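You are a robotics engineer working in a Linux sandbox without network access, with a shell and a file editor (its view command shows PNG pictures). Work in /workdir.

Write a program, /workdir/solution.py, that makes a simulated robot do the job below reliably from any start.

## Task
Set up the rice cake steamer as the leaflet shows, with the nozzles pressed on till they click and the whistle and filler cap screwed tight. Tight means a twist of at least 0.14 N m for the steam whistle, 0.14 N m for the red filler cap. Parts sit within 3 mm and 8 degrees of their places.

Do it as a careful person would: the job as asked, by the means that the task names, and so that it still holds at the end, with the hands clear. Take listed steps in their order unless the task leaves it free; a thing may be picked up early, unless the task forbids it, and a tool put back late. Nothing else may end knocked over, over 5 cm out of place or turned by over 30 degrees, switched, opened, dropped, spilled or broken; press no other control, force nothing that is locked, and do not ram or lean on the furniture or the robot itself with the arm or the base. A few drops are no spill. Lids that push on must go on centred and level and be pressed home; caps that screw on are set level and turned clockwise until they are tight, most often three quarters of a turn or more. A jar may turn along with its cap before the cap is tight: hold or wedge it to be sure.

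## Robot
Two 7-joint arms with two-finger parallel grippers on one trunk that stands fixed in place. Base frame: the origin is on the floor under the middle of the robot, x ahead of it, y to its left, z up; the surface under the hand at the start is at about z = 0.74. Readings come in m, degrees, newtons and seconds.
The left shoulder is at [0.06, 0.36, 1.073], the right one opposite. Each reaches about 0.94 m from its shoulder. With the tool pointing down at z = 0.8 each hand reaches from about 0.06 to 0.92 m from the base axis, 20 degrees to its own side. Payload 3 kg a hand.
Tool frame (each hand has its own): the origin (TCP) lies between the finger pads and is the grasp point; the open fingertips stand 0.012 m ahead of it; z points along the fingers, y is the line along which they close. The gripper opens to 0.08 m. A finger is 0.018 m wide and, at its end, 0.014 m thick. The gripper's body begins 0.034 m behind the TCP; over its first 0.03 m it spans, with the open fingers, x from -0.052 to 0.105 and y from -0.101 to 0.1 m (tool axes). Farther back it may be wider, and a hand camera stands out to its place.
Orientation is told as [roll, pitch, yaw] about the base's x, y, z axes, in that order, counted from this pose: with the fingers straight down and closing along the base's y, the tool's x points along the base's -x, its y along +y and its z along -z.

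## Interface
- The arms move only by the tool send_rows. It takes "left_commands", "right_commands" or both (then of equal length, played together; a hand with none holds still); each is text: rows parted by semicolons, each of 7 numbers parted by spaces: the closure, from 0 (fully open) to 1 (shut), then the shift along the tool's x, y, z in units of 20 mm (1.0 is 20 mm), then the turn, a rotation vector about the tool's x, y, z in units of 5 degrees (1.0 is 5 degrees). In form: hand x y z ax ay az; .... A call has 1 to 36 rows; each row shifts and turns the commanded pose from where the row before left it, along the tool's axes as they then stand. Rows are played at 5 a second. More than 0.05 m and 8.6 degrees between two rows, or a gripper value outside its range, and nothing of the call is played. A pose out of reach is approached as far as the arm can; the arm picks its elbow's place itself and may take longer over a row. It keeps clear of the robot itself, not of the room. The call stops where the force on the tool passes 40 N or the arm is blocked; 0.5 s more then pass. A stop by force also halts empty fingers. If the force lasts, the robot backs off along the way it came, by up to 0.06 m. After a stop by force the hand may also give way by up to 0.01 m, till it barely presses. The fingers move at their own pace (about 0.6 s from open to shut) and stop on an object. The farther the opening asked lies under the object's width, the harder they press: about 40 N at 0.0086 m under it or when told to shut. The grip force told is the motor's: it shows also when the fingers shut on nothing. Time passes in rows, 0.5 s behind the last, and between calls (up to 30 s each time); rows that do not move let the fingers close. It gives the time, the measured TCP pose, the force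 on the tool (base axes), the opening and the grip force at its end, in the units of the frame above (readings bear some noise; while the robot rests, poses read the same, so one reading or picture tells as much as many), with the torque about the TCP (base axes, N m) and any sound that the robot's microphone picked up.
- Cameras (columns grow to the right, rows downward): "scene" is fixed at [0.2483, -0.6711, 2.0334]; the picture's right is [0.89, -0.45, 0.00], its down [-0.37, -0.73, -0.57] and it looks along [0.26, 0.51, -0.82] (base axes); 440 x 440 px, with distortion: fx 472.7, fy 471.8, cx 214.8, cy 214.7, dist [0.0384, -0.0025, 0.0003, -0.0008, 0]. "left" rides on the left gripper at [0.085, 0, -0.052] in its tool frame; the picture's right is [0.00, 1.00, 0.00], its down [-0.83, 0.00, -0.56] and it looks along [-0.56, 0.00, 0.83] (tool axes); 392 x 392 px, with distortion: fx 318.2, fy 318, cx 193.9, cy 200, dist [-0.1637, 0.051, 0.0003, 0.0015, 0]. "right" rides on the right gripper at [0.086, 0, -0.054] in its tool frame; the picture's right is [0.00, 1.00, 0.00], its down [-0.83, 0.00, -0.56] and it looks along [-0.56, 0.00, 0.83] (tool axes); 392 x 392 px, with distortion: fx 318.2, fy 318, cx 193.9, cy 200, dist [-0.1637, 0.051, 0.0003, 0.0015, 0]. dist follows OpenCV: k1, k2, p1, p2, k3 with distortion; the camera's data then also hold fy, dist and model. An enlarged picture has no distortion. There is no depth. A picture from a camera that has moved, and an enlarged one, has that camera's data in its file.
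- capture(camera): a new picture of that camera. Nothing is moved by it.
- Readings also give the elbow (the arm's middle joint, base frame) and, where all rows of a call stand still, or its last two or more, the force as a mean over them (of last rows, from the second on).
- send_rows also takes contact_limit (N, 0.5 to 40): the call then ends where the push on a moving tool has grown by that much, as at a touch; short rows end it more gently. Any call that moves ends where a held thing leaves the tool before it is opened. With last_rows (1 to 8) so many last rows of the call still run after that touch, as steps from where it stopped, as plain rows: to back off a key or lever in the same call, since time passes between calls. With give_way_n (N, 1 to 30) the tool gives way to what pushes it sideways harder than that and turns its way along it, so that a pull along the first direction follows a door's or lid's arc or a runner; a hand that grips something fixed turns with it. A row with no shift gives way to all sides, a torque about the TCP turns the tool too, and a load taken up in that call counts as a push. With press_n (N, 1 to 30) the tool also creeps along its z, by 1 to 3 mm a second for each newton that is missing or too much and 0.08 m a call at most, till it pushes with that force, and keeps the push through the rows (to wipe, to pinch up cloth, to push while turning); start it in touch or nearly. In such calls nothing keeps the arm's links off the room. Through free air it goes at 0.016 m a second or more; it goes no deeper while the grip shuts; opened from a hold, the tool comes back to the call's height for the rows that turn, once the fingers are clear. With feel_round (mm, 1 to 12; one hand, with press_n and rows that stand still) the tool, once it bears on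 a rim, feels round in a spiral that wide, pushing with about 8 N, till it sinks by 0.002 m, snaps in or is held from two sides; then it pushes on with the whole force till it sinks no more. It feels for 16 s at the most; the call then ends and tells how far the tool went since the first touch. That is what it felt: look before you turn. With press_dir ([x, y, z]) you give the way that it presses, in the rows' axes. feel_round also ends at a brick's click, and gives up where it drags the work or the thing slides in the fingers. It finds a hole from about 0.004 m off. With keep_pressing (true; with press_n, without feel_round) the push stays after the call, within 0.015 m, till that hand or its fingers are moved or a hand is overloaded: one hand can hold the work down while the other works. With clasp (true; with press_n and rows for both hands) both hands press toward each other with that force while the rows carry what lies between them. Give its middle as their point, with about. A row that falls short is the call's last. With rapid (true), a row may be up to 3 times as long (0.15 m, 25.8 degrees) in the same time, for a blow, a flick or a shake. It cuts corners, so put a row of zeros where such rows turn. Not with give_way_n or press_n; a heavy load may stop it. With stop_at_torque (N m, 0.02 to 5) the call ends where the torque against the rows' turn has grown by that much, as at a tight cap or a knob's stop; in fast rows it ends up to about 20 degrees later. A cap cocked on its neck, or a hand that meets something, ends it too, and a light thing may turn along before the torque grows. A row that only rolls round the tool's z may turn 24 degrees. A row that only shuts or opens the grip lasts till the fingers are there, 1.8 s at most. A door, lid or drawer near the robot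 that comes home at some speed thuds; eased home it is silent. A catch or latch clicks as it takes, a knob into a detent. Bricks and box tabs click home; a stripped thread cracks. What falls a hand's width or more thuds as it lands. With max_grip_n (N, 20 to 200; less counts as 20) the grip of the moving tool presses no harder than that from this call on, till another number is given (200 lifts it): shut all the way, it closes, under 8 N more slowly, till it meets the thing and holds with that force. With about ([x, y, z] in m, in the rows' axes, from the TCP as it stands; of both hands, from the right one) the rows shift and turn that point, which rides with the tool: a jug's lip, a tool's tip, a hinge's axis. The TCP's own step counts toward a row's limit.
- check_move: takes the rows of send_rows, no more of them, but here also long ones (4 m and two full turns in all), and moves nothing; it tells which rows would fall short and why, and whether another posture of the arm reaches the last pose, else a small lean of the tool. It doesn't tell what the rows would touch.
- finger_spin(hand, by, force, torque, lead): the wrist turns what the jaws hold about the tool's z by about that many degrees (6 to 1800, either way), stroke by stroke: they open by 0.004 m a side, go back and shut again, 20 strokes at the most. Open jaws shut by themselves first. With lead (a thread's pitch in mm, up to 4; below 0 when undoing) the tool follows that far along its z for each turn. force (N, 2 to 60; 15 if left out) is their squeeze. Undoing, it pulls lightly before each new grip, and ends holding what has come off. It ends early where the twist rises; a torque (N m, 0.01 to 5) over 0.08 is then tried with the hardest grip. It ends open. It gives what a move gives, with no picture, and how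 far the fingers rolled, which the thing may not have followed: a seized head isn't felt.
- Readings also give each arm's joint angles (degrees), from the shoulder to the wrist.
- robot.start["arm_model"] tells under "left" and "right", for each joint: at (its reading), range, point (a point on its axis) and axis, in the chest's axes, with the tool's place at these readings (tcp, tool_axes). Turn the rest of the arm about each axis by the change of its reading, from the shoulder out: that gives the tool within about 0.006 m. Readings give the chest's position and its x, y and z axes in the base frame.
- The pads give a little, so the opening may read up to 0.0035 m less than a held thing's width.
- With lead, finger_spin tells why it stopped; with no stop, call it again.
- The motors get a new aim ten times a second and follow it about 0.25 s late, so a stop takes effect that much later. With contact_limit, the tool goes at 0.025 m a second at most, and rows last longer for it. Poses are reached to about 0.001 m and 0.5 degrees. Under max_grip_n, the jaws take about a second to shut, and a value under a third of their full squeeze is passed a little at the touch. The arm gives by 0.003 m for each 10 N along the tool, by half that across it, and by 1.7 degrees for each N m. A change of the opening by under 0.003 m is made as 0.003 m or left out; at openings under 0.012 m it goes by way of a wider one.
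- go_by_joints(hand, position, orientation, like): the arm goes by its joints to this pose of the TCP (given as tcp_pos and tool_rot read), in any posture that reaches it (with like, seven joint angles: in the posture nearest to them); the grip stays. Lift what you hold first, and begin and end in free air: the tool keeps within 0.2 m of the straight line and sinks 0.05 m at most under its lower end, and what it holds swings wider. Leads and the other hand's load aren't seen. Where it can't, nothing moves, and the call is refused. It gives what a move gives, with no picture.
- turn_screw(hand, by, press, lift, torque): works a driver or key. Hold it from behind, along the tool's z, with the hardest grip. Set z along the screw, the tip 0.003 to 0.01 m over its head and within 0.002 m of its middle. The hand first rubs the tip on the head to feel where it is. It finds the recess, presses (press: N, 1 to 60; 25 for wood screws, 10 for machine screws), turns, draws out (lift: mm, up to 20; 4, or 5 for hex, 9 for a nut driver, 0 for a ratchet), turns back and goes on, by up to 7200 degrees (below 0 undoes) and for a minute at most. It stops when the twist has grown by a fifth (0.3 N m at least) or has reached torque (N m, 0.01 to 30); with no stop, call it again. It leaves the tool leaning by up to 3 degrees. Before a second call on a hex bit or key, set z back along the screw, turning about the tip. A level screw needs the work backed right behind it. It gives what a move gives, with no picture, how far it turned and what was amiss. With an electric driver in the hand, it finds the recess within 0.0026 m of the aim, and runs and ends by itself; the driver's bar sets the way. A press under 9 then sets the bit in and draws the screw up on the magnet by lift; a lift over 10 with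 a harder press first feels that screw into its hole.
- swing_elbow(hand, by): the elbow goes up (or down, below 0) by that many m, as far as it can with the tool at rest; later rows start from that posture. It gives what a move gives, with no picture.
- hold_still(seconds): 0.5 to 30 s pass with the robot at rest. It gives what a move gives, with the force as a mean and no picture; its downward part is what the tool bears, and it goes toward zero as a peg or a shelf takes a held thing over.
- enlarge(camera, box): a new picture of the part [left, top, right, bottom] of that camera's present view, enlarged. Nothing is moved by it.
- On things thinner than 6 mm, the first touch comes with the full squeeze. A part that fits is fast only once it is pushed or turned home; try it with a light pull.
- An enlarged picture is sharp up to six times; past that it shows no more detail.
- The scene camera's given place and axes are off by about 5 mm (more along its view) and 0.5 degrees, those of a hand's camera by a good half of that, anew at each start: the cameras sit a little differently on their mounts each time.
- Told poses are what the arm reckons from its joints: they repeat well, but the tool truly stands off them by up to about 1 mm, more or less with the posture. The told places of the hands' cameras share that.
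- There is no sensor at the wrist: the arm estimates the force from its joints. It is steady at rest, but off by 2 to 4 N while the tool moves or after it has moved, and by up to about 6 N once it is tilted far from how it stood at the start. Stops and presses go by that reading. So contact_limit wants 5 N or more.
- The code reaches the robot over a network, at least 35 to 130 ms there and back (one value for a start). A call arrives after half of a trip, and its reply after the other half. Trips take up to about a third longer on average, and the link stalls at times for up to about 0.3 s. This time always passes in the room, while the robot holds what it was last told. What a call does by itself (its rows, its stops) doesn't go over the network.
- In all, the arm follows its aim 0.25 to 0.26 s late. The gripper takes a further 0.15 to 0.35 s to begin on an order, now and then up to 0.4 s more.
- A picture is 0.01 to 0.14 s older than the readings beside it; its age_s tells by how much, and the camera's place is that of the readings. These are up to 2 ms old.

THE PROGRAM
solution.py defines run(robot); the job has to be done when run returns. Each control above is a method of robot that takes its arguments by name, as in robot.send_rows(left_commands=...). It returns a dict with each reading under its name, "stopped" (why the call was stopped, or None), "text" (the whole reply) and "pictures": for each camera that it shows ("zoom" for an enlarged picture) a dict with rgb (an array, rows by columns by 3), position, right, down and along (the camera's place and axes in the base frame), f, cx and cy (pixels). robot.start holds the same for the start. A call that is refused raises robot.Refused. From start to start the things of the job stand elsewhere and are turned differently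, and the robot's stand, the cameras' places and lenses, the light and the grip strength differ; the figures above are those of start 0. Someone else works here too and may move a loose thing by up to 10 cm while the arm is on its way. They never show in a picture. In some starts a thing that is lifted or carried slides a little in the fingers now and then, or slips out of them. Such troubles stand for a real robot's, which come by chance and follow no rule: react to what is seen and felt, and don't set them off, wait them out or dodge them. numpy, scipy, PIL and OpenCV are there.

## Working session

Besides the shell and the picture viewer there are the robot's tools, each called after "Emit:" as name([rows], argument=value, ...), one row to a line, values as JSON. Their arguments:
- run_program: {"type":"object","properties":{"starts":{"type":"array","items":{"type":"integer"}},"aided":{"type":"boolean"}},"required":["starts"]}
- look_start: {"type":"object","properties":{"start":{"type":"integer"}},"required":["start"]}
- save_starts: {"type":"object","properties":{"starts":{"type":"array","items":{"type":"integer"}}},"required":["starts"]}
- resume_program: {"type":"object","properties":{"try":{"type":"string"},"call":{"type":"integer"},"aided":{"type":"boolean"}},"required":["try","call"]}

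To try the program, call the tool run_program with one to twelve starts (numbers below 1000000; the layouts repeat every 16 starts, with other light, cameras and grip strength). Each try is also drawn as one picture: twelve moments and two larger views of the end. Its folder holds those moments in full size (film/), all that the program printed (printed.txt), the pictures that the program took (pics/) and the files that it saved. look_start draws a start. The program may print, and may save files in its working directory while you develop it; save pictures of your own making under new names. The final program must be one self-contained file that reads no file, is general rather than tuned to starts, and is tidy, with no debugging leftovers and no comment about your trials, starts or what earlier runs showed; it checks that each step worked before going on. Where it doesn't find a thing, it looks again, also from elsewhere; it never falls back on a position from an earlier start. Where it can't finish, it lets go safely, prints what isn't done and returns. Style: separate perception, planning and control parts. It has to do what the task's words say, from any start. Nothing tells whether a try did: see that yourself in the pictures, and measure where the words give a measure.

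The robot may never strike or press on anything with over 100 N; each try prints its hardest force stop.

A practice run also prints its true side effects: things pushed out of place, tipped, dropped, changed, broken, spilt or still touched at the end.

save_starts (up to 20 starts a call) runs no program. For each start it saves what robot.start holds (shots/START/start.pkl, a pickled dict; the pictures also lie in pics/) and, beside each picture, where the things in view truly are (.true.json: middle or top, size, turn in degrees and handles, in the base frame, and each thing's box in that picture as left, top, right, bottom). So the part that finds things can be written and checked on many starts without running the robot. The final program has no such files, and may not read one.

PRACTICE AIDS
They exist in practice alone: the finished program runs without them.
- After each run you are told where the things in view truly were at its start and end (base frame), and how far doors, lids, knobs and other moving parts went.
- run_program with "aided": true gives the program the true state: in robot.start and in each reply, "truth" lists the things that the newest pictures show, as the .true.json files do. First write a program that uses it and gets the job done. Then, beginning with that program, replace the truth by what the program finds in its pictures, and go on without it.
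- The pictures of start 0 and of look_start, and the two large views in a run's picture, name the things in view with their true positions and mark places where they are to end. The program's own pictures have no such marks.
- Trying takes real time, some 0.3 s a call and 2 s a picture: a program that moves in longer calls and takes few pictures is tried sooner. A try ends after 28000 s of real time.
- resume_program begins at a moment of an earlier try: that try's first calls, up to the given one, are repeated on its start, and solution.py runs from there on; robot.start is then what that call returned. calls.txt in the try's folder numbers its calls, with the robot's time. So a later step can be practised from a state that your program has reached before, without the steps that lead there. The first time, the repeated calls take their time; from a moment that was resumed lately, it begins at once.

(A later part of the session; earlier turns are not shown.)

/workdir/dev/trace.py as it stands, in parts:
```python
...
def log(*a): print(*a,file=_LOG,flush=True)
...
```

View /workdir/runs/016_start16/film.png

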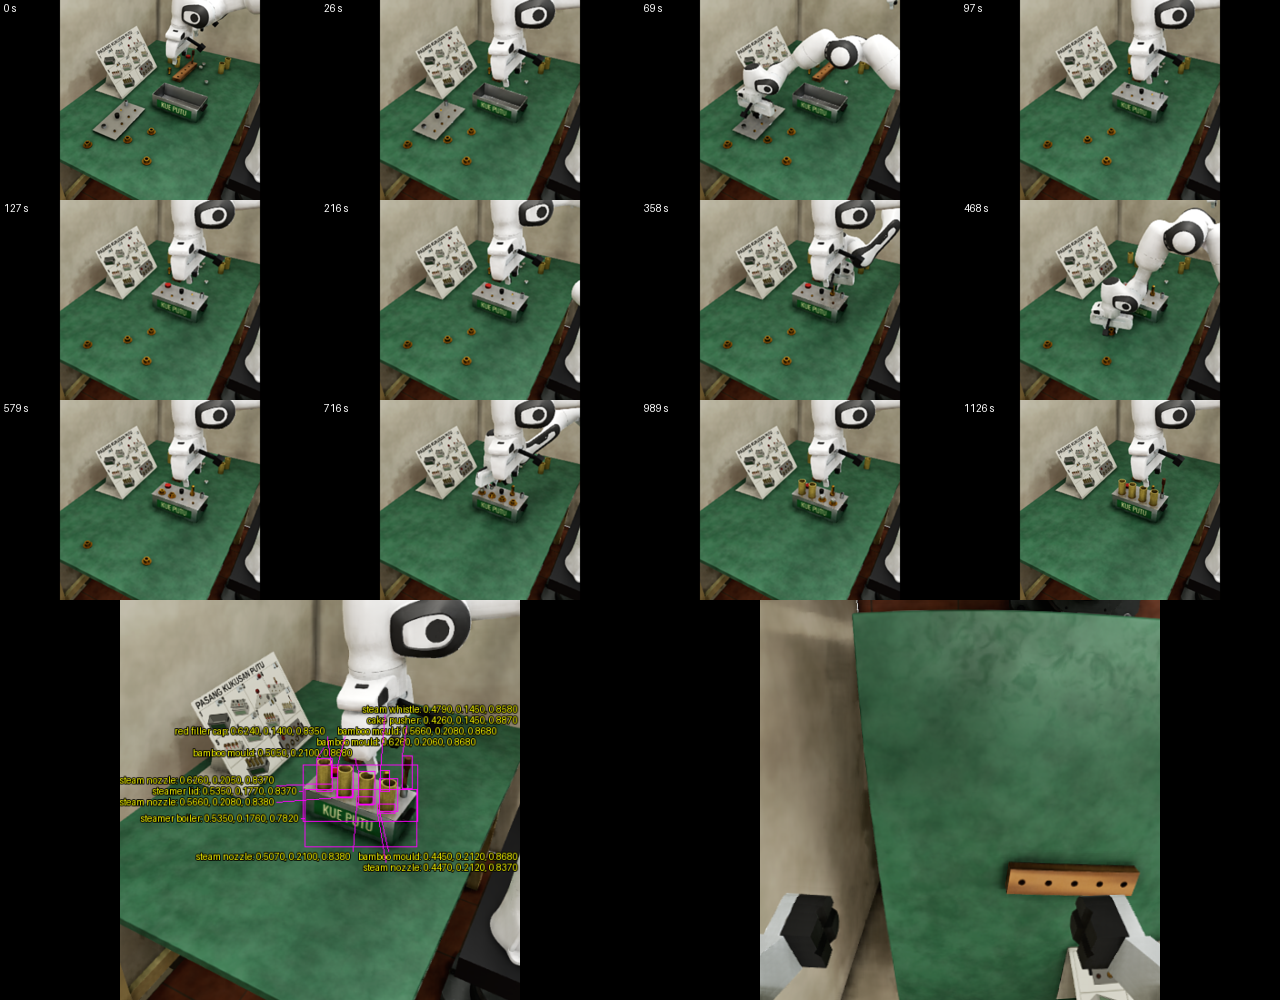

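```bash
cd /workdir && cat > lg.sh <<'EOF'
# lg.sh RUN [pattern] [width]: the notable lines of each try's log
DEF='TROUBLE|GONE|STRANGE|REFUSED|INSERT.*False|STOP:[^r t]|STOP:row [0-9]+: [^t]|STOP:row [0-9]+: th|reach|thud|crack|SURVEY.*\[.[a-z]'
for d in runs/$1*; do echo "== $d $(grep -c . $d/log.txt) $(grep 'STATE' $d/log.txt | tail -1) $(grep RSS $d/log.txt)"; grep -E "${2:-$DEF}" $d/log.txt | cut -c1-${3:-220}; done
EOF
bash lg.sh 016; bash lg.sh 016 'INSERT|TWIST|PLAN' 150
```

```text
== runs/016_start16 745 STATE 947 end cpu 78 real 1759 RSS 264
TROUBLE do the whistle does not sit where it should
  #324 t472 send l n19 [569.8 338.8 828.1] [-0.2, 0.0, -26.2] F [0.2, 1.5, 1.5] w0.0/30 STOP:row 7: the held thing left the tool; the commanded pose is now the measured one
TROUBLE do the left arm did not get where it was sent (stopped in row 7 (left hand): the held thing left the tool; the commanded pose is now the measured one)
SURVEY 54 61 missing [] changed ['nozzle [569.5 357.0 749.2] t0']
  #398 t544 send l n10 press_n=30 feel_round=3 [567.5 207.2 844.5] [-0.3, -0.3, -1.8] F [-1.4, 1.4, 4.8] w26.2/39 STOP:row 10: it sank and bears again, or is held from two sides; the commanded pose is now the measured on
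TROUBLE do the nozzle does not sit where it should
SURVEY 68 75 missing [] changed ['boiler [534.7 175.9 784.1] t1', 'lid [535.2 176.2 838.8] t1', 'filler cap [624.4 139.9 836.2] t1', 'whistle [479.2 144.0 860.4] t0', 'nozzle [626.7 203.0 837.4] t1', 'nozzle [564.8 201.8
INSERT strainer False [0.3 0.0 12.0](0.1 0.1 -0.0) lean1
  #562 t728 send r n5 press_n=9 feel_round=4 [565.8 208.2 862.4] [-0.2, -0.2, -17.1] F [-0.2, -1.2, 2.3] w23.9/39 STOP:row 5: it sank and bears again, or is held from two sides; the commanded pose is now the measured one
TROUBLE do the strainer does not sit where it should
GONE 121 ['mould [810.9 -264.6 776.0] t0']
TROUBLE do things near the mould have moved
  REFUSED go_by_joints it found no way there; nothing moved
  #771 t956 send r n5 press_n=9 feel_round=4 [567.6 209.7 896.7] [-1.0, 0.4, -16.8] F [-0.4, 0.0, 2.6] w37.6/39 STOP:row 5: it sank and bears again, or is held from two sides; the commanded pose is now the measured one t
TROUBLE do the mould does not sit where it should
== runs/016_start18 741 STATE 924 end cpu 111 real 1868 RSS 282
GONE 27 ['whistle [661.3 -148.3 750.3] t96']
TROUBLE do the whistle is not where it was
SURVEY 28 35 missing [] changed ['pusher [608.5 -230.4 802.4] t0']
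STRANGE 99 [([117, 147], 479)]
TROUBLE do things near the mould have moved
  #594 t849 send l n25 [712.8 72.4 880.9] [0.3, 0.1, -27.9] F [3.6, -1.6, -0.2] w0.0/30 STOP:row 8: the held thing left the tool; the commanded pose is now the measured one
TROUBLE do the left arm did not get where it was sent (stopped in row 8 (left hand): the held thing left the tool; the commanded pose is now the measured one)
SURVEY 112 119 missing [] changed ['mould [746.2 -17.9 759.0] t90']
STRANGE 132 [([646, 93], 2684)]
TROUBLE do things near the mould have moved
TROUBLE do the nozzle is not where it was
== runs/016_start16 745 STATE 947 end cpu 78 real 1759 RSS 264
PLAN lid [755.2 415.6 760.4] t0 mount left lean0 op32 c1.6/3.2
INSERT lid True [0.2 -0.0 1.1](0.4 -0.2 -0.2) lean0
PLAN filler cap [729.3 -393.1 747.1] t0 mount right lean0 op43 c1.5/3.8
INSERT filler cap True [0.2 -0.1 4.2](-0.1 -0.2 -0.1) lean0
TWIST [-0.03  0.    0.  ] mean -0.01
TWIST [0.24 0.16 0.24 0.26 0.25 0.24 0.08 0.16 0.19 0.28 0.14 0.31] mean 0.22
PLAN whistle [749.7 -132.6 750.3] t96 mount right lean26 op24 c3.8/11.1
INSERT whistle True [0.1 -0.2 3.4](0.2 0.2 0.1) lean71
TWIST [ 0.01 -0.2  -0.2 ] mean -0.13
TWIST [-0.13 -0.16 -0.09 -0.08 -0.16 -0.11  0.04 -0.02 -0.1  -0.05 -0.07 -0.04] mean -0.06
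TWIST [-0.29 -0.01 -0.21] mean -0.17
TWIST [0.06 0.08 0.18 0.32] mean 0.16
PLAN nozzle [641.7 516.1 749.3] t0 mount left lean0 op36 c1.4/3.6
INSERT nozzle True [0.1 0.1 6.4](0.1 -0.0 -0.2) lean0
PLAN nozzle [571.9 415.0 749.3] t0 mount left lean0 op36 c1.6/3.9
PLAN nozzle [570.2 357.6 749.3] t0 mount left lean0 op36 c1.6/3.9
INSERT nozzle True [0.8 0.1 4.8](0.1 -0.0 0.1) lean0
PLAN nozzle [498.8 581.3 749.3] t0 mount left lean0 op36 c1.7/4.2
INSERT nozzle True [-0.2 0.2 5.3](0.1 0.1 0.0) lean1
PLAN nozzle [783.1 630.2 749.3] t0 mount left lean0 op36 c1.8/4.8
INSERT nozzle True [-0.1 0.4 5.2](-0.1 -0.1 0.2) lean0
PLAN strainer [494.7 -130.8 748.5] t0 mount left lean0 op35 c1.5/3.0
INSERT strainer True [-0.1 -1.1 2.0](-0.1 -0.1 -0.0) lean0
PLAN strainer [590.9 13.1 748.5] t0 mount right lean0 op35 c1.5/3.1
INSERT strainer False [0.3 0.0 12.0](0.1 0.1 -0.0) lean1
INSERT strainer True [-2.6 -4.6 2.1](-0.3 -0.2 -0.0) lean0
PLAN strainer [590.2 -337.8 748.5] t0 mount right lean0 op35 c1.6/3.1
INSERT strainer True [0.3 0.1 -0.2](0.0 -0.0 0.0) lean0
PLAN strainer [592.4 -286.0 748.5] t0 mount right lean0 op35 c3.5/5.0
INSERT strainer True [0.3 0.4 -1.0](-0.1 -0.1 -0.3) lean0
PLAN mould [456.2 -299.3 776.1] t0 mount left lean0 op47 c1.7/3.2
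INSERT mould True [0.5 -1.1 0.9](-0.2 -0.1 0.0) lean1
PLAN mould [743.6 -234.9 776.0] t0 mount right lean0 op47 c1.5/3.1
INSERT mould True [-1.5 -4.7 2.3](-0.5 0.5 0.1) lean1
PLAN mould [811.0 -264.7 776.0] t0 mount right lean0 op47 c1.6/3.1
INSERT mould True [0.1 0.1 -0.4](0.1 -0.2 -0.2) lean0
PLAN mould [442.3 -379.5 776.0] t0 mount right lean0 op47 c2.6/4.0
INSERT mould True [-0.5 0.5 -0.5](-0.1 0.3 0.2) lean1
PLAN pusher [654.0 -283.1 803.3] t0 mount right lean0 op27 c1.4/2.9
INSERT pusher True [0.3 0.8 0.8](0.1 -0.2 -0.0) lean1
== runs/016_start18 741 STATE 924 end cpu 111 real 1868 RSS 282
PLAN lid [699.4 573.4 760.7] t0 mount left lean0 op32 c1.5/3.1
INSERT lid True [0.2 0.5 1.1](0.1 -0.2 -0.0) lean0
PLAN filler cap [710.5 -32.0 747.1] t0 mount right lean0 op43 c1.6/3.8
INSERT filler cap True [0.2 0.2 3.3](0.1 -0.2 -0.1) lean1
TWIST [-0.04 -0.08 -0.08] mean -0.07
TWIST [0.15 0.11 0.11 0.34 0.28 0.26] mean 0.22
PLAN whistle [660.0 -145.9 750.3] t97 mount right lean26 op24 c4.1/11.6
INSERT whistle True [-0.2 -0.1 2.9](-0.2 -0.2 -0.1) lean71
TWIST [-0.06 -0.1  -0.08] mean -0.08
TWIST [-0.09 -0.11 -0.1  -0.14 -0.13 -0.07 -0.11 -0.16 -0.11 -0.12 -0.15 -0.18] mean -0.14
TWIST [-0.17 -0.14 -0.17] mean -0.16
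TWIST [0.   0.09 0.07 0.06 0.28] mean 0.10
PLAN nozzle [343.8 246.8 749.4] t0 mount right lean0 op36 c1.5/3.7
INSERT nozzle True [0.2 0.1 5.8](-0.2 -0.1 -0.2) lean0
PLAN nozzle [436.4 251.9 749.3] t0 mount right lean0 op36 c1.6/3.9
INSERT nozzle True [-0.4 -0.3 5.8](0.1 -0.0 0.1) lean1
PLAN nozzle [497.2 386.7 749.3] t0 mount left lean0 op36 c1.9/4.1
INSERT nozzle True [-0.8 0.6 6.9](0.1 0.2 -0.2) lean0
PLAN nozzle [717.5 294.6 749.3] t0 mount left lean0 op36 c1.5/3.7
INSERT nozzle True [-0.2 -0.0 5.3](-0.1 -0.0 0.3) lean0
PLAN strainer [487.8 -69.9 748.5] t0 mount left lean0 op35 c1.4/2.8
INSERT strainer True [-0.6 0.3 4.3](0.1 0.5 -0.1) lean1
PLAN strainer [838.8 -309.4 748.5] t0 mount right lean0 op35 c1.9/3.5
INSERT strainer True [0.5 0.4 0.9](-0.0 -0.1 0.2) lean1
PLAN strainer [729.7 98.7 748.5] t0 mount left lean0 op35 c3.7/5.2
INSERT strainer True [0.8 0.1 1.2](-0.1 0.1 0.1) lean0
PLAN strainer [563.9 -228.4 748.5] t0 mount left lean25 op35 c6.9/10.4
INSERT strainer True [0.3 -0.4 2.1](-0.3 -0.0 -0.0) lean26
PLAN mould [714.6 -309.4 776.0] t0 mount right lean0 op47 c1.4/2.9
INSERT mould True [0.6 0.9 2.0](0.1 -0.1 0.2) lean0
PLAN mould [749.1 42.1 776.0] t0 mount left lean0 op47 c1.6/3.1
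PLAN mould [397.0 43.7 776.0] t0 mount right lean0 op47 c1.6/3.2
INSERT mould True [0.2 0.3 0.4](0.1 0.1 0.1) lean0
PLAN mould [915.0 -277.2 776.1] t0 mount right lean26 op47 c4.0/7.7
INSERT mould True [1.9 -0.6 -0.1](-0.2 -0.3 -0.1) lean27
PLAN mould [746.0 -17.1 759.0] t90 mount left lean15 op47 c4.8/12.4
PLAN mould [380.1 59.4 776.0] t0 mount left lean0 op47 c2.0/3.5
INSERT mould True [-0.3 -0.1 0.6](0.0 0.1 0.0) lean0
PLAN pusher [607.6 -230.4 802.4] t0 mount right lean8 op27 c2.1/4.6
INSERT pusher True [0.5 0.7 -1.4](0.3 0.1 0.3) lean9
```

```bash
cd /workdir && L=runs/016_start16/log.txt; awk '/#316 /,/#326 /' $L | cut -c1-170; echo ...; awk '/#372 /,/#404 /' $L | cut -c1-330
```

```text
...
  #372 t502 send r n4 [359.9 -400.2 1169.9] [0.2, 10.0, -0.1] F [1.6, 0.2, 0.4] w79.8/0 
  #373 t502 go_b r n1 [360.0 -400.1 1169.8] [0.2, 10.1, 0.0] F [0.3, 0.7, 0.7] w79.8/0  from [-15 -40   6 139   2  90 -10] to [ -7 -40   0 139   0  90  -7] [360.0 -400.1 1170.0]
    locate lid [54, 55, 56, 57, 58, 59, 60, 61] s0.81 n918 [-0.6 -0.3 0.2](0.1 0.4 0.3)
SURVEY 54 61 missing [] changed ['nozzle [569.5 357.0 749.2] t0']
STATE 373 nozzle 1 cpu 32 real 691
  #374 t510 send l n22 [570.3 356.7 917.3] [0.0, 0.1, -150.1] F [-0.9, 2.0, 0.6] w79.8/0 
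  #375 t512 go_b l n1 [569.8 357.2 917.5] [-0.1, 0.1, -149.9] F [-0.7, 2.3, 1.3] w79.8/0  from [   5    7   -5  135    0   37 -150] to [   0    7    1  135    0   37 -149] [569.8 356.9 917.3]
    locate lid [62] s0.62 n172 [7.4 3.8 1.0](0.6 -0.2 -0.1)
PLAN nozzle [570.2 357.6 749.3] t0 mount left lean0 op36 c1.6/3.9
  #380 t516 send l n15 [570.2 357.9 817.7] [-0.1, 0.0, -45.1] F [-1.3, 0.8, 1.5] w79.8/0 
  #381 t517 send l n2 [570.2 357.9 817.8] [-0.1, 0.0, -45.1] F [-1.2, 0.7, 1.6] w36.5/0 
    locate nozzle [63] s0.98 n298 [0.3 -0.3 0.4](0.0 0.0 -0.0)
    locate nozzle [63] s0.98 n298 [0.3 -0.3 0.4](0.0 0.0 -0.0)
  #383 t518 send l n2 [570.2 357.4 797.5] [-0.1, 0.0, -45.1] F [-1.3, 0.5, 2.4] w36.5/0 
  #384 t521 send l n10 contact_limit=8 [570.8 356.8 757.4] [-0.1, 0.0, -45.1] F [-0.1, 0.4, 2.3] w36.5/0 
    locate nozzle [64] s0.99 n253 [-0.1 0.1 -0.1](0.1 -0.0 -0.0)
    locate nozzle [63, 64] s0.99 n551 [0.1 -0.1 -0.2](-0.0 -0.1 -0.0)
  #386 t522 send l n2 contact_limit=8 [570.7 356.8 757.5] [-0.1, 0.0, -45.1] F [-0.1, 0.4, 2.4] w36.5/0 
  #387 t524 send l n2 [570.7 356.8 757.5] [-0.1, 0.0, -45.1] F [-0.2, 0.4, 2.4] w26.2/39 
  #388 t525 send l n5 [570.7 356.6 787.4] [-0.1, 0.0, -45.1] F [0.4, 0.1, 0.4] w26.2/39 
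    locate_held nozzle [65] s0.99 n227 [0.5 0.0 -0.1](-0.0 0.1 0.0)
  #390 t528 send l n12 [574.1 210.8 891.6] [-0.2, 0.4, -2.4] F [-0.1, 0.6, 0.9] w26.2/38 
    locate_held nozzle [66] s0.93 n227 [0.1 0.0 0.0](-0.1 0.2 0.0)
    locate lid [66] s0.59 n41 [-1.5 -5.4 0.8](0.0 -0.0 0.2)
  #392 t530 send l n3 [571.7 204.8 881.7] [0.1, -0.1, -2.0] F [-0.2, 1.2, 1.0] w26.2/39 
  #393 t531 send l n4 contact_limit=8 [571.8 205.0 868.5] [0.1, -0.1, -2.0] F [-0.8, 0.9, 0.7] w26.2/39 
  #394 t532 send l n3 contact_limit=8 [571.5 205.1 861.2] [0.1, -0.1, -2.0] F [-1.3, 0.3, 1.0] w26.2/39 
  #395 t534 send l n5 contact_limit=6 [572.7 205.3 853.6] [0.1, -0.1, -2.0] F [-1.5, 1.1, 0.6] w26.2/40 STOP:row 3: touch
INSERT nozzle True [0.8 0.1 4.8](0.1 -0.0 0.1) lean0
  #396 t536 send l n10 press_n=30 [573.4 205.1 852.6] [0.2, -0.2, -1.9] F [-7.6, 3.4, 29.1] w26.2/39 
  #397 t537 send l n2 [573.0 205.5 852.6] [0.1, -0.2, -2.0] F [-0.5, 1.1, 7.0] w26.2/39 
  #398 t544 send l n10 press_n=30 feel_round=3 [567.5 207.2 844.5] [-0.3, -0.3, -1.8] F [-1.4, 1.4, 4.8] w26.2/39 STOP:row 10: it sank and bears again, or is held from two sides; the commanded pose is now the measured one the left tool went since the first touch: [-0.0056, 0.0019, -0.0081] heard: snap
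  #399 t545 send l n2 [567.7 206.9 844.7] [-0.3, -0.2, -1.9] F [-2.4, 0.2, -2.0] w26.2/39 
  #400 t546 send l n2 [567.8 206.9 844.6] [-0.4, -0.3, -1.8] F [-0.6, 0.4, 1.8] w36.1/0 
  #401 t548 send l n4 [567.8 207.1 905.8] [-0.4, -0.3, -1.8] F [-1.2, 1.1, 0.3] w36.1/0 
    locate nozzle [67] s1.00 n299 [-4.4 1.6 -3.6](-0.1 0.0 -0.1)
TROUBLE do the nozzle does not sit where it should
  #403 t549 send l n5 [567.9 207.1 966.3] [-0.4, -0.3, -1.8] F [-0.2, 0.7, 1.4] w36.1/0 
STATE 403 stock cpu 35 real 766
  #404 t552 send l n11 [360.9 500.0 1170.3] [-0.1, 9.9, 0.0] F [-0.5, 1.0, 0.6] w36.1/0 
```

```bash
cd /workdir && L=runs/016_start16/log.txt; awk '/PLAN filler cap/,/PLAN nozzle/' $L | grep -v ' n2 ' | grep -v '1170\|1169' | cut -c1-260
```

```text
PLAN filler cap [729.3 -393.1 747.1] t0 mount right lean0 op43 c1.5/3.8
  #115 t98 send r n4 [730.1 -393.2 814.3] [0.1, 0.2, 15.0] F [-0.5, 1.1, 0.8] w80.2/0 
    locate filler cap [19] s0.99 n145 [0.4 0.1 0.5](-0.2 0.1 0.1)
    locate filler cap [19] s0.99 n145 [0.4 0.1 0.5](-0.2 0.1 0.1)
  #119 t102 send r n9 contact_limit=8 [730.2 -392.8 754.9] [-0.2, -0.2, 15.0] F [-1.1, 0.1, 0.3] w42.9/0 
    locate filler cap [20] s0.85 n155 [0.5 0.2 -0.9](-0.0 -0.3 0.2)
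    locate filler cap [19, 20] s0.89 n301 [0.5 0.2 -0.8](-0.1 -0.2 1.4)
  #123 t107 send r n5 [730.6 -392.7 784.9] [0.2, 0.0, 15.0] F [-0.6, -0.6, 0.7] w31.9/39 
    locate_held filler cap [21] s0.84 n116 [0.5 -0.1 0.2](-0.0 0.3 0.0)
  #125 t113 send r n25 [623.8 140.1 889.4] [-0.1, 0.0, 162.9] F [-0.5, -0.4, 1.1] w31.9/38 
    locate_held filler cap [22] s0.91 n117 [-0.2 0.0 -0.0](-0.4 0.1 0.0)
    locate lid [22] s0.85 n130 [0.3 -0.1 0.5](-0.1 0.3 0.0)
  #127 t114 send r n3 [624.3 139.8 878.7] [-0.1, -0.7, 162.8] F [-0.6, -0.3, 1.5] w31.9/38 
  #128 t116 send r n4 contact_limit=8 [624.0 140.4 866.4] [-0.1, -0.7, 162.8] F [-1.5, -0.1, 3.0] w31.9/38 
  #129 t117 send r n3 contact_limit=8 [624.7 139.3 858.4] [-0.4, -0.4, 162.8] F [-1.1, 0.3, 0.1] w31.9/38 
  #130 t118 send r n6 contact_limit=6 [624.4 140.0 847.4] [-0.2, -0.3, 162.8] F [-1.9, 0.7, -1.1] w31.9/38 STOP:row 5: touch
INSERT filler cap True [0.2 -0.1 4.2](-0.1 -0.2 -0.1) lean0
  #132 t121 send r n4 [624.4 139.6 907.2] [-0.5, -0.7, 162.8] F [-1.4, -0.2, 0.7] w41.8/0 
    locate filler cap [23] s0.92 n146 [1.0 -0.7 0.0](-0.2 -0.1 -0.0)
  #136 t131 send l n13 [623.2 139.7 906.0] [-0.1, 0.3, -17.1] F [0.1, 0.4, 0.5] w33.4/0 
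    locate filler cap [24] s0.93 n145 [-0.3 -0.1 -0.0](0.0 -0.4 -0.0)
    locate filler cap [24] s0.93 n145 [-0.3 -0.1 -0.0](0.0 -0.4 -0.0)
  #140 t136 send l n9 contact_limit=8 [624.6 140.4 847.8] [-0.2, 0.2, -17.1] F [-0.9, 0.8, 0.9] w43.3/0 
    locate filler cap [25] s0.96 n155 [0.9 -0.0 -0.7](0.1 -0.2 -2.6)
    locate filler cap [24, 25] s0.94 n300 [0.6 -0.0 -0.6](0.3 -0.5 -0.8)
  #143 t188 fing l n1 by=1260 force=15 torque=0.2 lead=2 [623.4 140.1 842.5] [0.6, 0.6, -137.4] F [-0.1, -0.1, 0.7] w49.8/0 STOP:the twist at the wrist rose to the torque asked for fingers rolled: 697.0 strokes: 6
TWIST [-0.03  0.    0.  ] mean -0.01
TWIST [0.24 0.16 0.24 0.26 0.25 0.24 0.08 0.16 0.19 0.28 0.14 0.31] mean 0.22
  #162 t209 send l n5 [623.8 140.6 904.7] [0.0, 0.9, -174.8] F [-0.6, -0.5, -0.1] w41.8/0 
    locate filler cap [26] s0.90 n144 [-0.1 0.1 0.7](-0.0 0.3 -0.1)
STATE 163 whistle 0 cpu 15 real 307
  #166 t223 send r n20 [743.2 -119.4 917.8] [0.3, 25.9, 114.2] F [-1.0, -0.4, 0.2] w41.8/0 
  #167 t224 go_b r n1 [742.7 -118.7 917.4] [0.3, 25.7, 114.1] F [0.1, -1.0, 2.0] w41.8/0  from [ 16  42  11  80 -37  64 -70] to [ 30  41  -7  81 -24  59 -76] [742.9 -119.1 917.6]
    locate whistle [27] s0.64 n202 [0.7 0.3 -0.1](0.1 0.0 -0.8)
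PLAN whistle [749.7 -132.6 750.3] t96 mount right lean26 op24 c3.8/11.1
  #172 t227 send r n4 [743.3 -118.5 817.9] [-0.1, 26.0, 113.4] F [-1.7, -1.0, 2.7] w41.8/0 
    locate whistle [28] s0.93 n280 [0.5 0.3 0.1](-0.1 -0.1 0.7)
    locate whistle [28] s0.93 n280 [0.5 0.3 0.1](-0.1 -0.1 0.7)
  #176 t232 send r n9 contact_limit=8 [743.9 -118.1 757.2] [-0.1, 26.0, 113.4] F [1.2, -3.0, 1.3] w23.9/0 
    locate whistle [29] s0.89 n272 [0.3 -0.1 -0.0](-0.1 -0.0 0.1)
    locate whistle [28, 29] s0.91 n552 [0.2 -0.0 -0.0](-0.0 -0.0 0.2)
  #180 t236 send r n5 [743.8 -118.4 787.5] [-0.1, 26.0, 113.4] F [0.9, 0.3, 0.2] w13.7/39 
    locate_held whistle [30] s0.84 n219 [0.3 -0.1 -0.1](0.0 0.1 -0.0)
  #182 t240 send r n15 [506.1 96.2 916.9] [0.1, -70.5, 117.5] F [-2.1, 0.9, -2.0] w13.7/39 
    locate_held whistle [31] s0.79 n218 [0.0 0.1 -0.1](-0.1 0.4 0.2)
    locate lid [31] s0.81 n236 [-1.2 -0.4 0.8](0.2 0.2 -0.5)
  #184 t242 send r n6 [481.3 138.4 906.6] [0.1, -70.8, 117.6] F [-2.3, 0.8, -0.7] w13.7/39 
  #185 t244 send r n4 contact_limit=8 [481.6 137.7 894.4] [-1.1, -71.1, 118.5] F [-0.3, 1.7, 0.3] w13.7/39 
  #186 t245 send r n3 contact_limit=8 [481.4 137.8 885.8] [-1.1, -71.1, 118.5] F [-1.6, 0.8, -0.1] w13.7/39 
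  #187 t246 send r n5 contact_limit=6 [482.0 137.5 876.5] [-0.6, -71.3, 118.0] F [-2.3, 3.8, 0.3] w13.7/39 STOP:row 4: touch
INSERT whistle True [0.1 -0.2 3.4](0.2 0.2 0.1) lean71
  #189 t249 send r n4 [481.4 137.5 935.8] [-0.5, -71.2, 117.9] F [-1.1, 0.7, -0.7] w23.6/0 
    locate whistle [32] s0.88 n171 [2.1 -4.0 -0.1](-0.3 -0.1 -11.6)
TROUBLE do the whistle does not sit where it should
  #191 t251 send r n5 [481.0 138.3 996.0] [-0.6, -71.2, 118.0] F [-2.4, 1.3, -0.3] w23.6/0 
STATE 191 stock cpu 20 real 359
    locate lid [33, 34, 35, 36, 37, 38, 39, 40] s0.86 n964 [-1.5 0.7 1.0](-0.3 0.6 0.3)
SURVEY 33 40 missing [] changed []
STATE 239 whistle 0 cpu 23 real 402
  #240 t290 send r n15 [477.5 146.0 942.0] [0.0, 0.1, 43.2] F [-1.2, -0.7, -1.0] w80.2/0 
    locate whistle [41] s0.95 n221 [-0.4 -2.0 -1.5](0.3 -0.1 -0.0)
    locate whistle [41] s0.95 n221 [-0.4 -2.0 -1.5](0.3 -0.1 -0.0)
  #244 t296 send r n9 contact_limit=8 [478.0 144.3 881.8] [0.0, 0.0, 43.2] F [-0.3, -0.1, 0.2] w23.9/0 
    locate whistle [42] s0.97 n228 [0.1 0.3 -1.3](0.3 -0.2 0.1)
    locate whistle [41, 42] s0.92 n450 [0.7 0.8 -1.8](-0.2 0.4 -2.8)
  #247 t358 fing r n1 by=1260 force=15 torque=0.2 lead=1.2 [479.1 144.5 879.3] [-0.1, 0.1, -77.8] F [0.1, -1.2, -1.2] w24.3/0  fingers rolled: 1020.0 strokes: 7
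TWIST [ 0.01 -0.2  -0.2 ] mean -0.13
TWIST [-0.13 -0.16 -0.09 -0.08 -0.16 -0.11  0.04 -0.02 -0.1  -0.05 -0.07 -0.04] mean -0.06
  #266 t398 fing r n1 by=1260 force=15 torque=0.2 lead=1.2 [478.5 145.0 877.4] [0.0, 0.0, 41.4] F [0.8, -0.3, -2.0] w25.1/0 STOP:the twist at the wrist rose to the torque asked for fingers rolled: 22.0 strokes: 2
TWIST [-0.29 -0.01 -0.21] mean -0.17
TWIST [0.06 0.08 0.18 0.32] mean 0.16
  #277 t410 send r n5 [478.2 145.4 938.9] [0.0, 0.0, 24.0] F [0.6, -0.7, -1.9] w24.3/0 
    locate whistle [43] s0.97 n220 [-1.4 -0.9 -0.7](0.1 -0.1 -0.0)
STATE 278 nozzle 0 cpu 23 real 572
  #281 t424 send l n10 [640.4 516.2 917.0] [0.1, 0.1, 15.0] F [-0.5, 1.1, 2.2] w79.8/0 
  #282 t424 go_b l n1 [640.4 515.9 917.2] [0.1, 0.0, 15.0] F [-0.4, 0.3, 2.3] w79.8/0  from [-18  20   3 115  -2  44   1] to [-16  20   1 115   0  44   0] [640.4 516.2 917.2]
PLAN nozzle [641.7 516.1 749.3] t0 mount left lean0 op36 c1.4/3.6
```

```bash
cd /workdir && cat sf.py; grep -n -B6 'TROUBLE do the nozzle is not' runs/016_start18/log.txt | cut -c1-200; grep -h 'locate.* s0\.[0-5]' runs/016_*/log.txt; python3 sf.py 016_start16 62 66 121 s=520
```

```text
"""sf.py RUN views... [raw] [s=scale] [c=cols]: draws the saved views with the fits made in them to tmp/a.png"""
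import sys; sys.path.insert(0,'dev')
from off import *
KK={k.name:k for k in (*BIG_THINGS,*PARTS)}
def run_dir(r): return sorted(glob.glob(f'/workdir/runs/{r}*' if '_' not in r else '/workdir/runs/%s_start%s'%tuple(r.split('_'))))[0]
def fits_of(d):
    out=[]; f=open(d+'/fits.pkl','rb')
    while True:
        try: out.append(pickle.load(f))
        except EOFError: return out
if __name__=='__main__':
    d=run_dir(sys.argv[1]); F=fits_of(d); ims=[]; opt=dict(a.split('=') for a in sys.argv if '=' in a); S=int(opt.get('s',500))
    for n in [int(a) for a in sys.argv[2:] if a.isdigit()]:
        v=view_of(f'{d}/v/{n}.pkl'); mine={(f['kind'],tuple(np.round(f['pose'][:2,3]*50))):f for f in F if n in f['views']}.values()
        ims.append(draw(v,[] if 'raw' in sys.argv else [(KK[f['kind']].shape,f['pose']) for f in mine],S/v.size[0],gamma=.8,text=str(n)))
    mont(ims,'tmp/a.png',min(len(ims),int(opt.get('c',3))))
631-  #764 t1014 send l n2 [740.3 11.5 766.1] [0.4, -15.0, -76.2] F [0.9, -0.6, 6.8] w36.0/38  the left wrist leant on something, up to 22 N
632-  #765 t1015 send l n5 [738.1 11.6 788.8] [0.0, -14.7, -76.2] F [0.5, -1.4, -1.8] w36.0/38 
633-    locate_held mould [144] s0.98 n221 [0.5 -0.4 3.6](0.0 -0.2 0.9)
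634-  #767 t1023 send l n34 [625.0 330.8 957.8] [4.2, 75.0, 81.2] F [2.4, -1.0, -1.8] w36.0/38 
635-    locate_held mould [145] s0.96 n223 [0.0 0.1 0.0](-0.0 0.0 -0.0)
636-    locate nozzle [145] s0.00 n0 [0.0 0.0 0.0](0.0 0.0 0.0)
637:TROUBLE do the nozzle is not where it was
    locate lid [66] s0.59 n41 [-1.5 -5.4 0.8](0.0 -0.0 0.2)
    locate mould [121] s0.47 n53 [3.8 -1.8 0.4](0.1 -0.0 0.0)
    locate mould [141] s0.57 n296 [-3.2 -4.4 -0.9](-0.2 -0.9 9.4)
    locate whistle [27] s0.52 n239 [-1.8 1.5 0.1](-0.1 0.2 0.1)
    locate nozzle [145] s0.00 n0 [0.0 0.0 0.0](0.0 0.0 0.0)Traceback (most recent call last):
  File "/workdir/sf.py", line 12, in <module>
    d=run_dir(sys.argv[1]); F=fits_of(d); ims=[]; opt=dict(a.split('=') for a in sys.argv if '=' in a); S=int(opt.get('s',500))
  File "/workdir/sf.py", line 5, in run_dir
    def run_dir(r): return sorted(glob.glob(f'/workdir/runs/{r}*' if '_' not in r else '/workdir/runs/%s_start%s'%tuple(r.split('_'))))[0]
                           ~~~~~~~~~~~~~~~~~~~~~~~~~~~~~~~~~~~~~~~~~~~~~~~~~~~~~~~~~~~~~~~~~~~~~~~~~~~~~~~~~~~~~~~~~~~~~~~~~~~~~~~~~~~~^^^
IndexError: list index out of range
```

View /workdir/tmp/a.png

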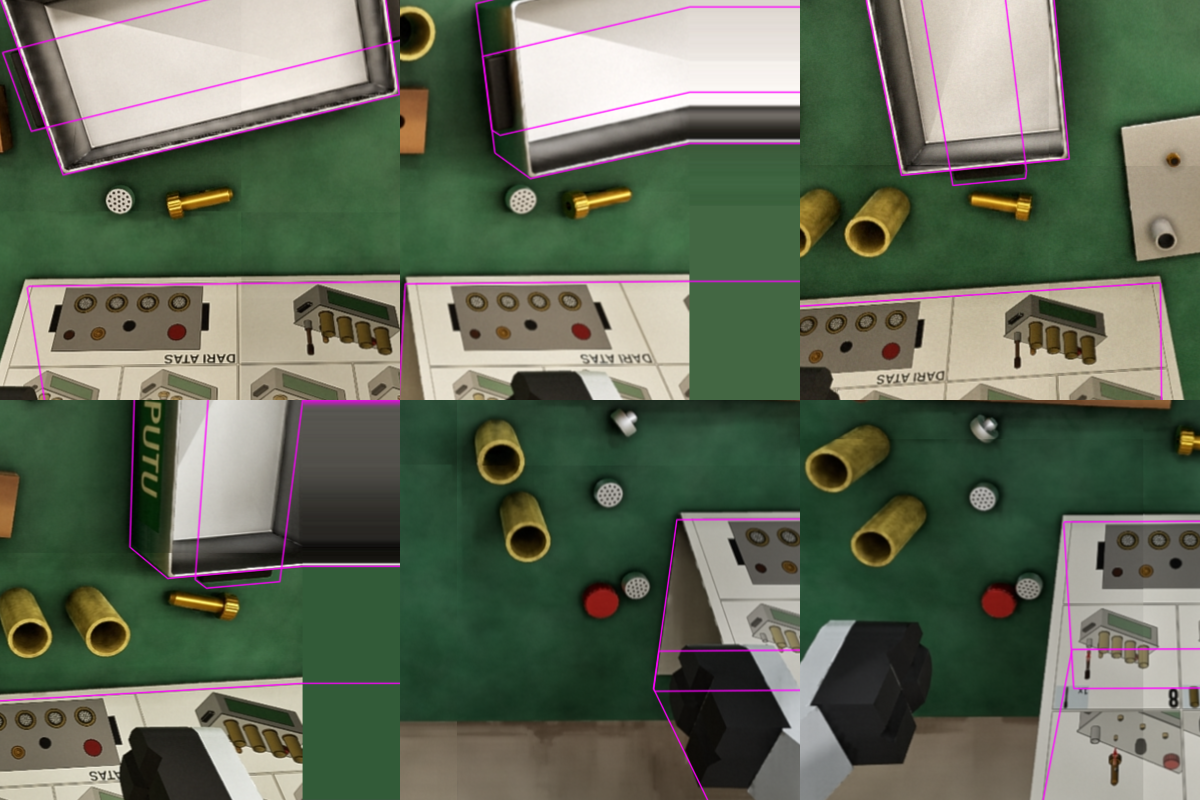

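```bash
cd /workdir && sed -n 617,660p runs/016_start18/log.txt | cut -c1-190; grep -c leant runs/016_*/log.txt; python3 sf.py 016_16 62 66 121 s=420; cp tmp/a.png tmp/b.png; python3 sf.py 016_18 141 142 143 99 132 27 s=420; python3 -c "
import cv2,numpy as np
cv2.imwrite('tmp/a.png',np.vstack([cv2.imread('tmp/b.png'),cv2.imread('tmp/a.png')]))"
```

```text
SURVEY 133 140 missing [] changed []
STATE 750 mould 3 cpu 96 real 1501
  #751 t1001 send l n17 [738.8 10.2 921.6] [0.0, -15.2, -76.0] F [1.5, -1.1, -2.0] w80.1/0 
  #752 t1002 go_b l n1 [739.0 10.1 921.8] [-0.1, -14.9, -76.0] F [1.0, -1.0, -2.0] w80.1/0  from [ 10  44  19  80  -2  47 -51] to [ 21  43   5  79  10  48 -57] [738.8 10.4 922.1]
PLAN mould [746.0 -17.1 759.0] t90 mount left lean15 op47 c4.8/12.4
  #757 t1006 send l n4 [738.7 11.4 822.4] [-0.1, -15.1, -76.0] F [1.1, -1.1, 0.4] w80.1/0 
  #758 t1007 send l n2 [738.7 11.5 822.4] [-0.1, -15.1, -76.5] F [1.8, -0.9, 0.2] w46.9/0 
    locate mould [142] s0.99 n340 [0.4 0.0 0.2](-0.0 -0.0 0.1)
    locate mould [142] s0.99 n340 [0.4 0.0 0.2](-0.0 -0.0 0.1)
  #760 t1008 send l n2 [739.0 11.4 802.8] [-0.1, -15.1, -76.5] F [1.3, 0.6, -0.9] w46.9/0 
  #761 t1011 send l n10 contact_limit=8 [741.5 11.2 766.1] [0.2, -15.3, -76.5] F [0.4, -0.5, 0.6] w46.9/0  the left wrist leant on something, up to 13 N
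    locate mould [143] s0.88 n250 [0.3 -0.2 0.4](-0.1 -0.0 0.1)
    locate mould [142, 143] s0.90 n590 [-0.0 0.2 0.2](0.1 0.0 -0.0)
  #763 t1012 send l n2 contact_limit=8 [741.4 11.8 766.4] [0.6, -15.2, -76.1] F [0.8, -1.6, -0.2] w46.9/0  the left wrist leant on something, up to 24 N
  #764 t1014 send l n2 [740.3 11.5 766.1] [0.4, -15.0, -76.2] F [0.9, -0.6, 6.8] w36.0/38  the left wrist leant on something, up to 22 N
  #765 t1015 send l n5 [738.1 11.6 788.8] [0.0, -14.7, -76.2] F [0.5, -1.4, -1.8] w36.0/38 
    locate_held mould [144] s0.98 n221 [0.5 -0.4 3.6](0.0 -0.2 0.9)
  #767 t1023 send l n34 [625.0 330.8 957.8] [4.2, 75.0, 81.2] F [2.4, -1.0, -1.8] w36.0/38 
    locate_held mould [145] s0.96 n223 [0.0 0.1 0.0](-0.0 0.0 -0.0)
    locate nozzle [145] s0.00 n0 [0.0 0.0 0.0](0.0 0.0 0.0)
TROUBLE do the nozzle is not where it was
  #769 t1031 send l n36 [433.8 117.7 861.6] [34.9, 22.7, -66.0] F [1.9, -0.4, 1.1] w36.0/38 
  #770 t1035 send l n13 [376.8 54.0 830.7] [3.4, 75.0, -116.3] F [0.1, -3.3, 1.7] w36.0/38 
    locate_held mould [146] s0.94 n224 [-0.1 -0.0 0.0](-0.0 -0.0 -0.1)
  #772 t1036 send l n3 contact_limit=8 [376.5 54.3 821.0] [3.4, 75.0, -116.3] F [-1.9, -2.9, 0.8] w36.0/38 
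  #773 t1038 send l n7 contact_limit=6 [376.8 54.0 806.9] [3.4, 75.0, -116.3] F [-1.4, -2.8, 0.9] w36.0/37 STOP:row 5: touch
  #774 t1039 send l n2 [376.7 54.0 806.9] [3.5, 75.0, -116.2] F [-1.6, -2.9, 0.6] w46.2/0 
  #775 t1040 send l n5 [376.5 54.0 867.2] [3.5, 75.0, -116.2] F [-1.1, -2.2, -0.2] w46.2/0 
  #776 t1042 send l n5 [376.4 53.4 926.7] [3.3, 75.0, -116.4] F [0.9, -2.7, -0.7] w46.2/0 
STATE 776 stock cpu 101 real 1619
  #777 t1048 send l n27 [360.1 499.0 1171.8] [0.2, 9.8, -0.1] F [0.3, -1.7, -1.1] w46.2/0 
  #778 t1050 go_b l n1 [359.9 499.9 1171.3] [0.2, 9.8, -0.2] F [0.5, 0.5, -1.2] w46.2/0  from [  1 -37 -18 135 -13  90 -11] to [-22 -35   0 136  -4  88 -22] [360.1 499.2 1171.4]
  #779 t1051 send r n2 [359.9 -399.7 1170.1] [0.0, 9.9, -0.1] F [3.2, -0.5, 0.9] w80.1/0 
  #780 t1051 go_b r n1 [359.9 -399.7 1170.1] [0.0, 9.9, -0.1] F [3.2, -0.5, 0.8] w80.1/0  from [ -6 -40   0 139  -1  90  -6] to [ -6 -40   0 139  -1  90  -6] [360.0 -399.9 1170.0]
  #781 t1054 send l n8 [480.3 239.7 1169.7] [0.2, 29.9, 0.1] F [0.1, 0.5, -2.0] w80.1/0 
  #786 t1056 send l n6 [669.8 220.5 1169.0] [0.1, 15.0, 0.1] F [0.2, 0.2, -0.5] w80.1/0 
  #791 t1058 send l n9 [680.1 540.5 1169.7] [0.0, 14.9, 0.1] F [1.0, -1.4, -0.6] w80.1/0 
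  #796 t1060 send l n6 [479.5 549.9 1170.5] [-0.1, 29.9, -0.2] F [2.6, 0.6, -0.8] w80.1/0 
  #801 t1062 send l n4 [359.9 499.9 1169.7] [0.0, 10.0, 0.1] F [1.5, -0.2, -1.4] w80.1/0 
  #802 t1063 go_b l n1 [359.8 500.0 1170.1] [0.0, 10.1, 0.0] F [0.9, 0.6, -2.3] w80.1/0  from [-31 -35   6 136   0  88 -26] to [-23 -35   0 136  -3  88 -22] [360.0 500.0 1169.9]
  #803 t1065 send r n9 [480.4 -79.8 1170.0] [0.0, 30.0, 0.1] F [2.3, 2.9, 1.2] w80.1/0 
  #808 t1067 send r n5 [649.4 -100.1 1170.0] [-0.1, 15.1, 0.1] F [2.1, 0.4, 1.2] w80.1/0 
  #813 t1070 send r n8 [679.7 -400.4 1169.9] [-0.1, 15.1, 0.1] F [1.3, 0.5, 0.0] w80.1/0 
  #818 t1072 send r n6 [479.2 -400.0 1169.6] [0.2, 29.8, 0.2] F [1.9, 1.3, 2.5] w80.1/0 
runs/016_start16/log.txt:0
runs/016_start18/log.txt:3
```

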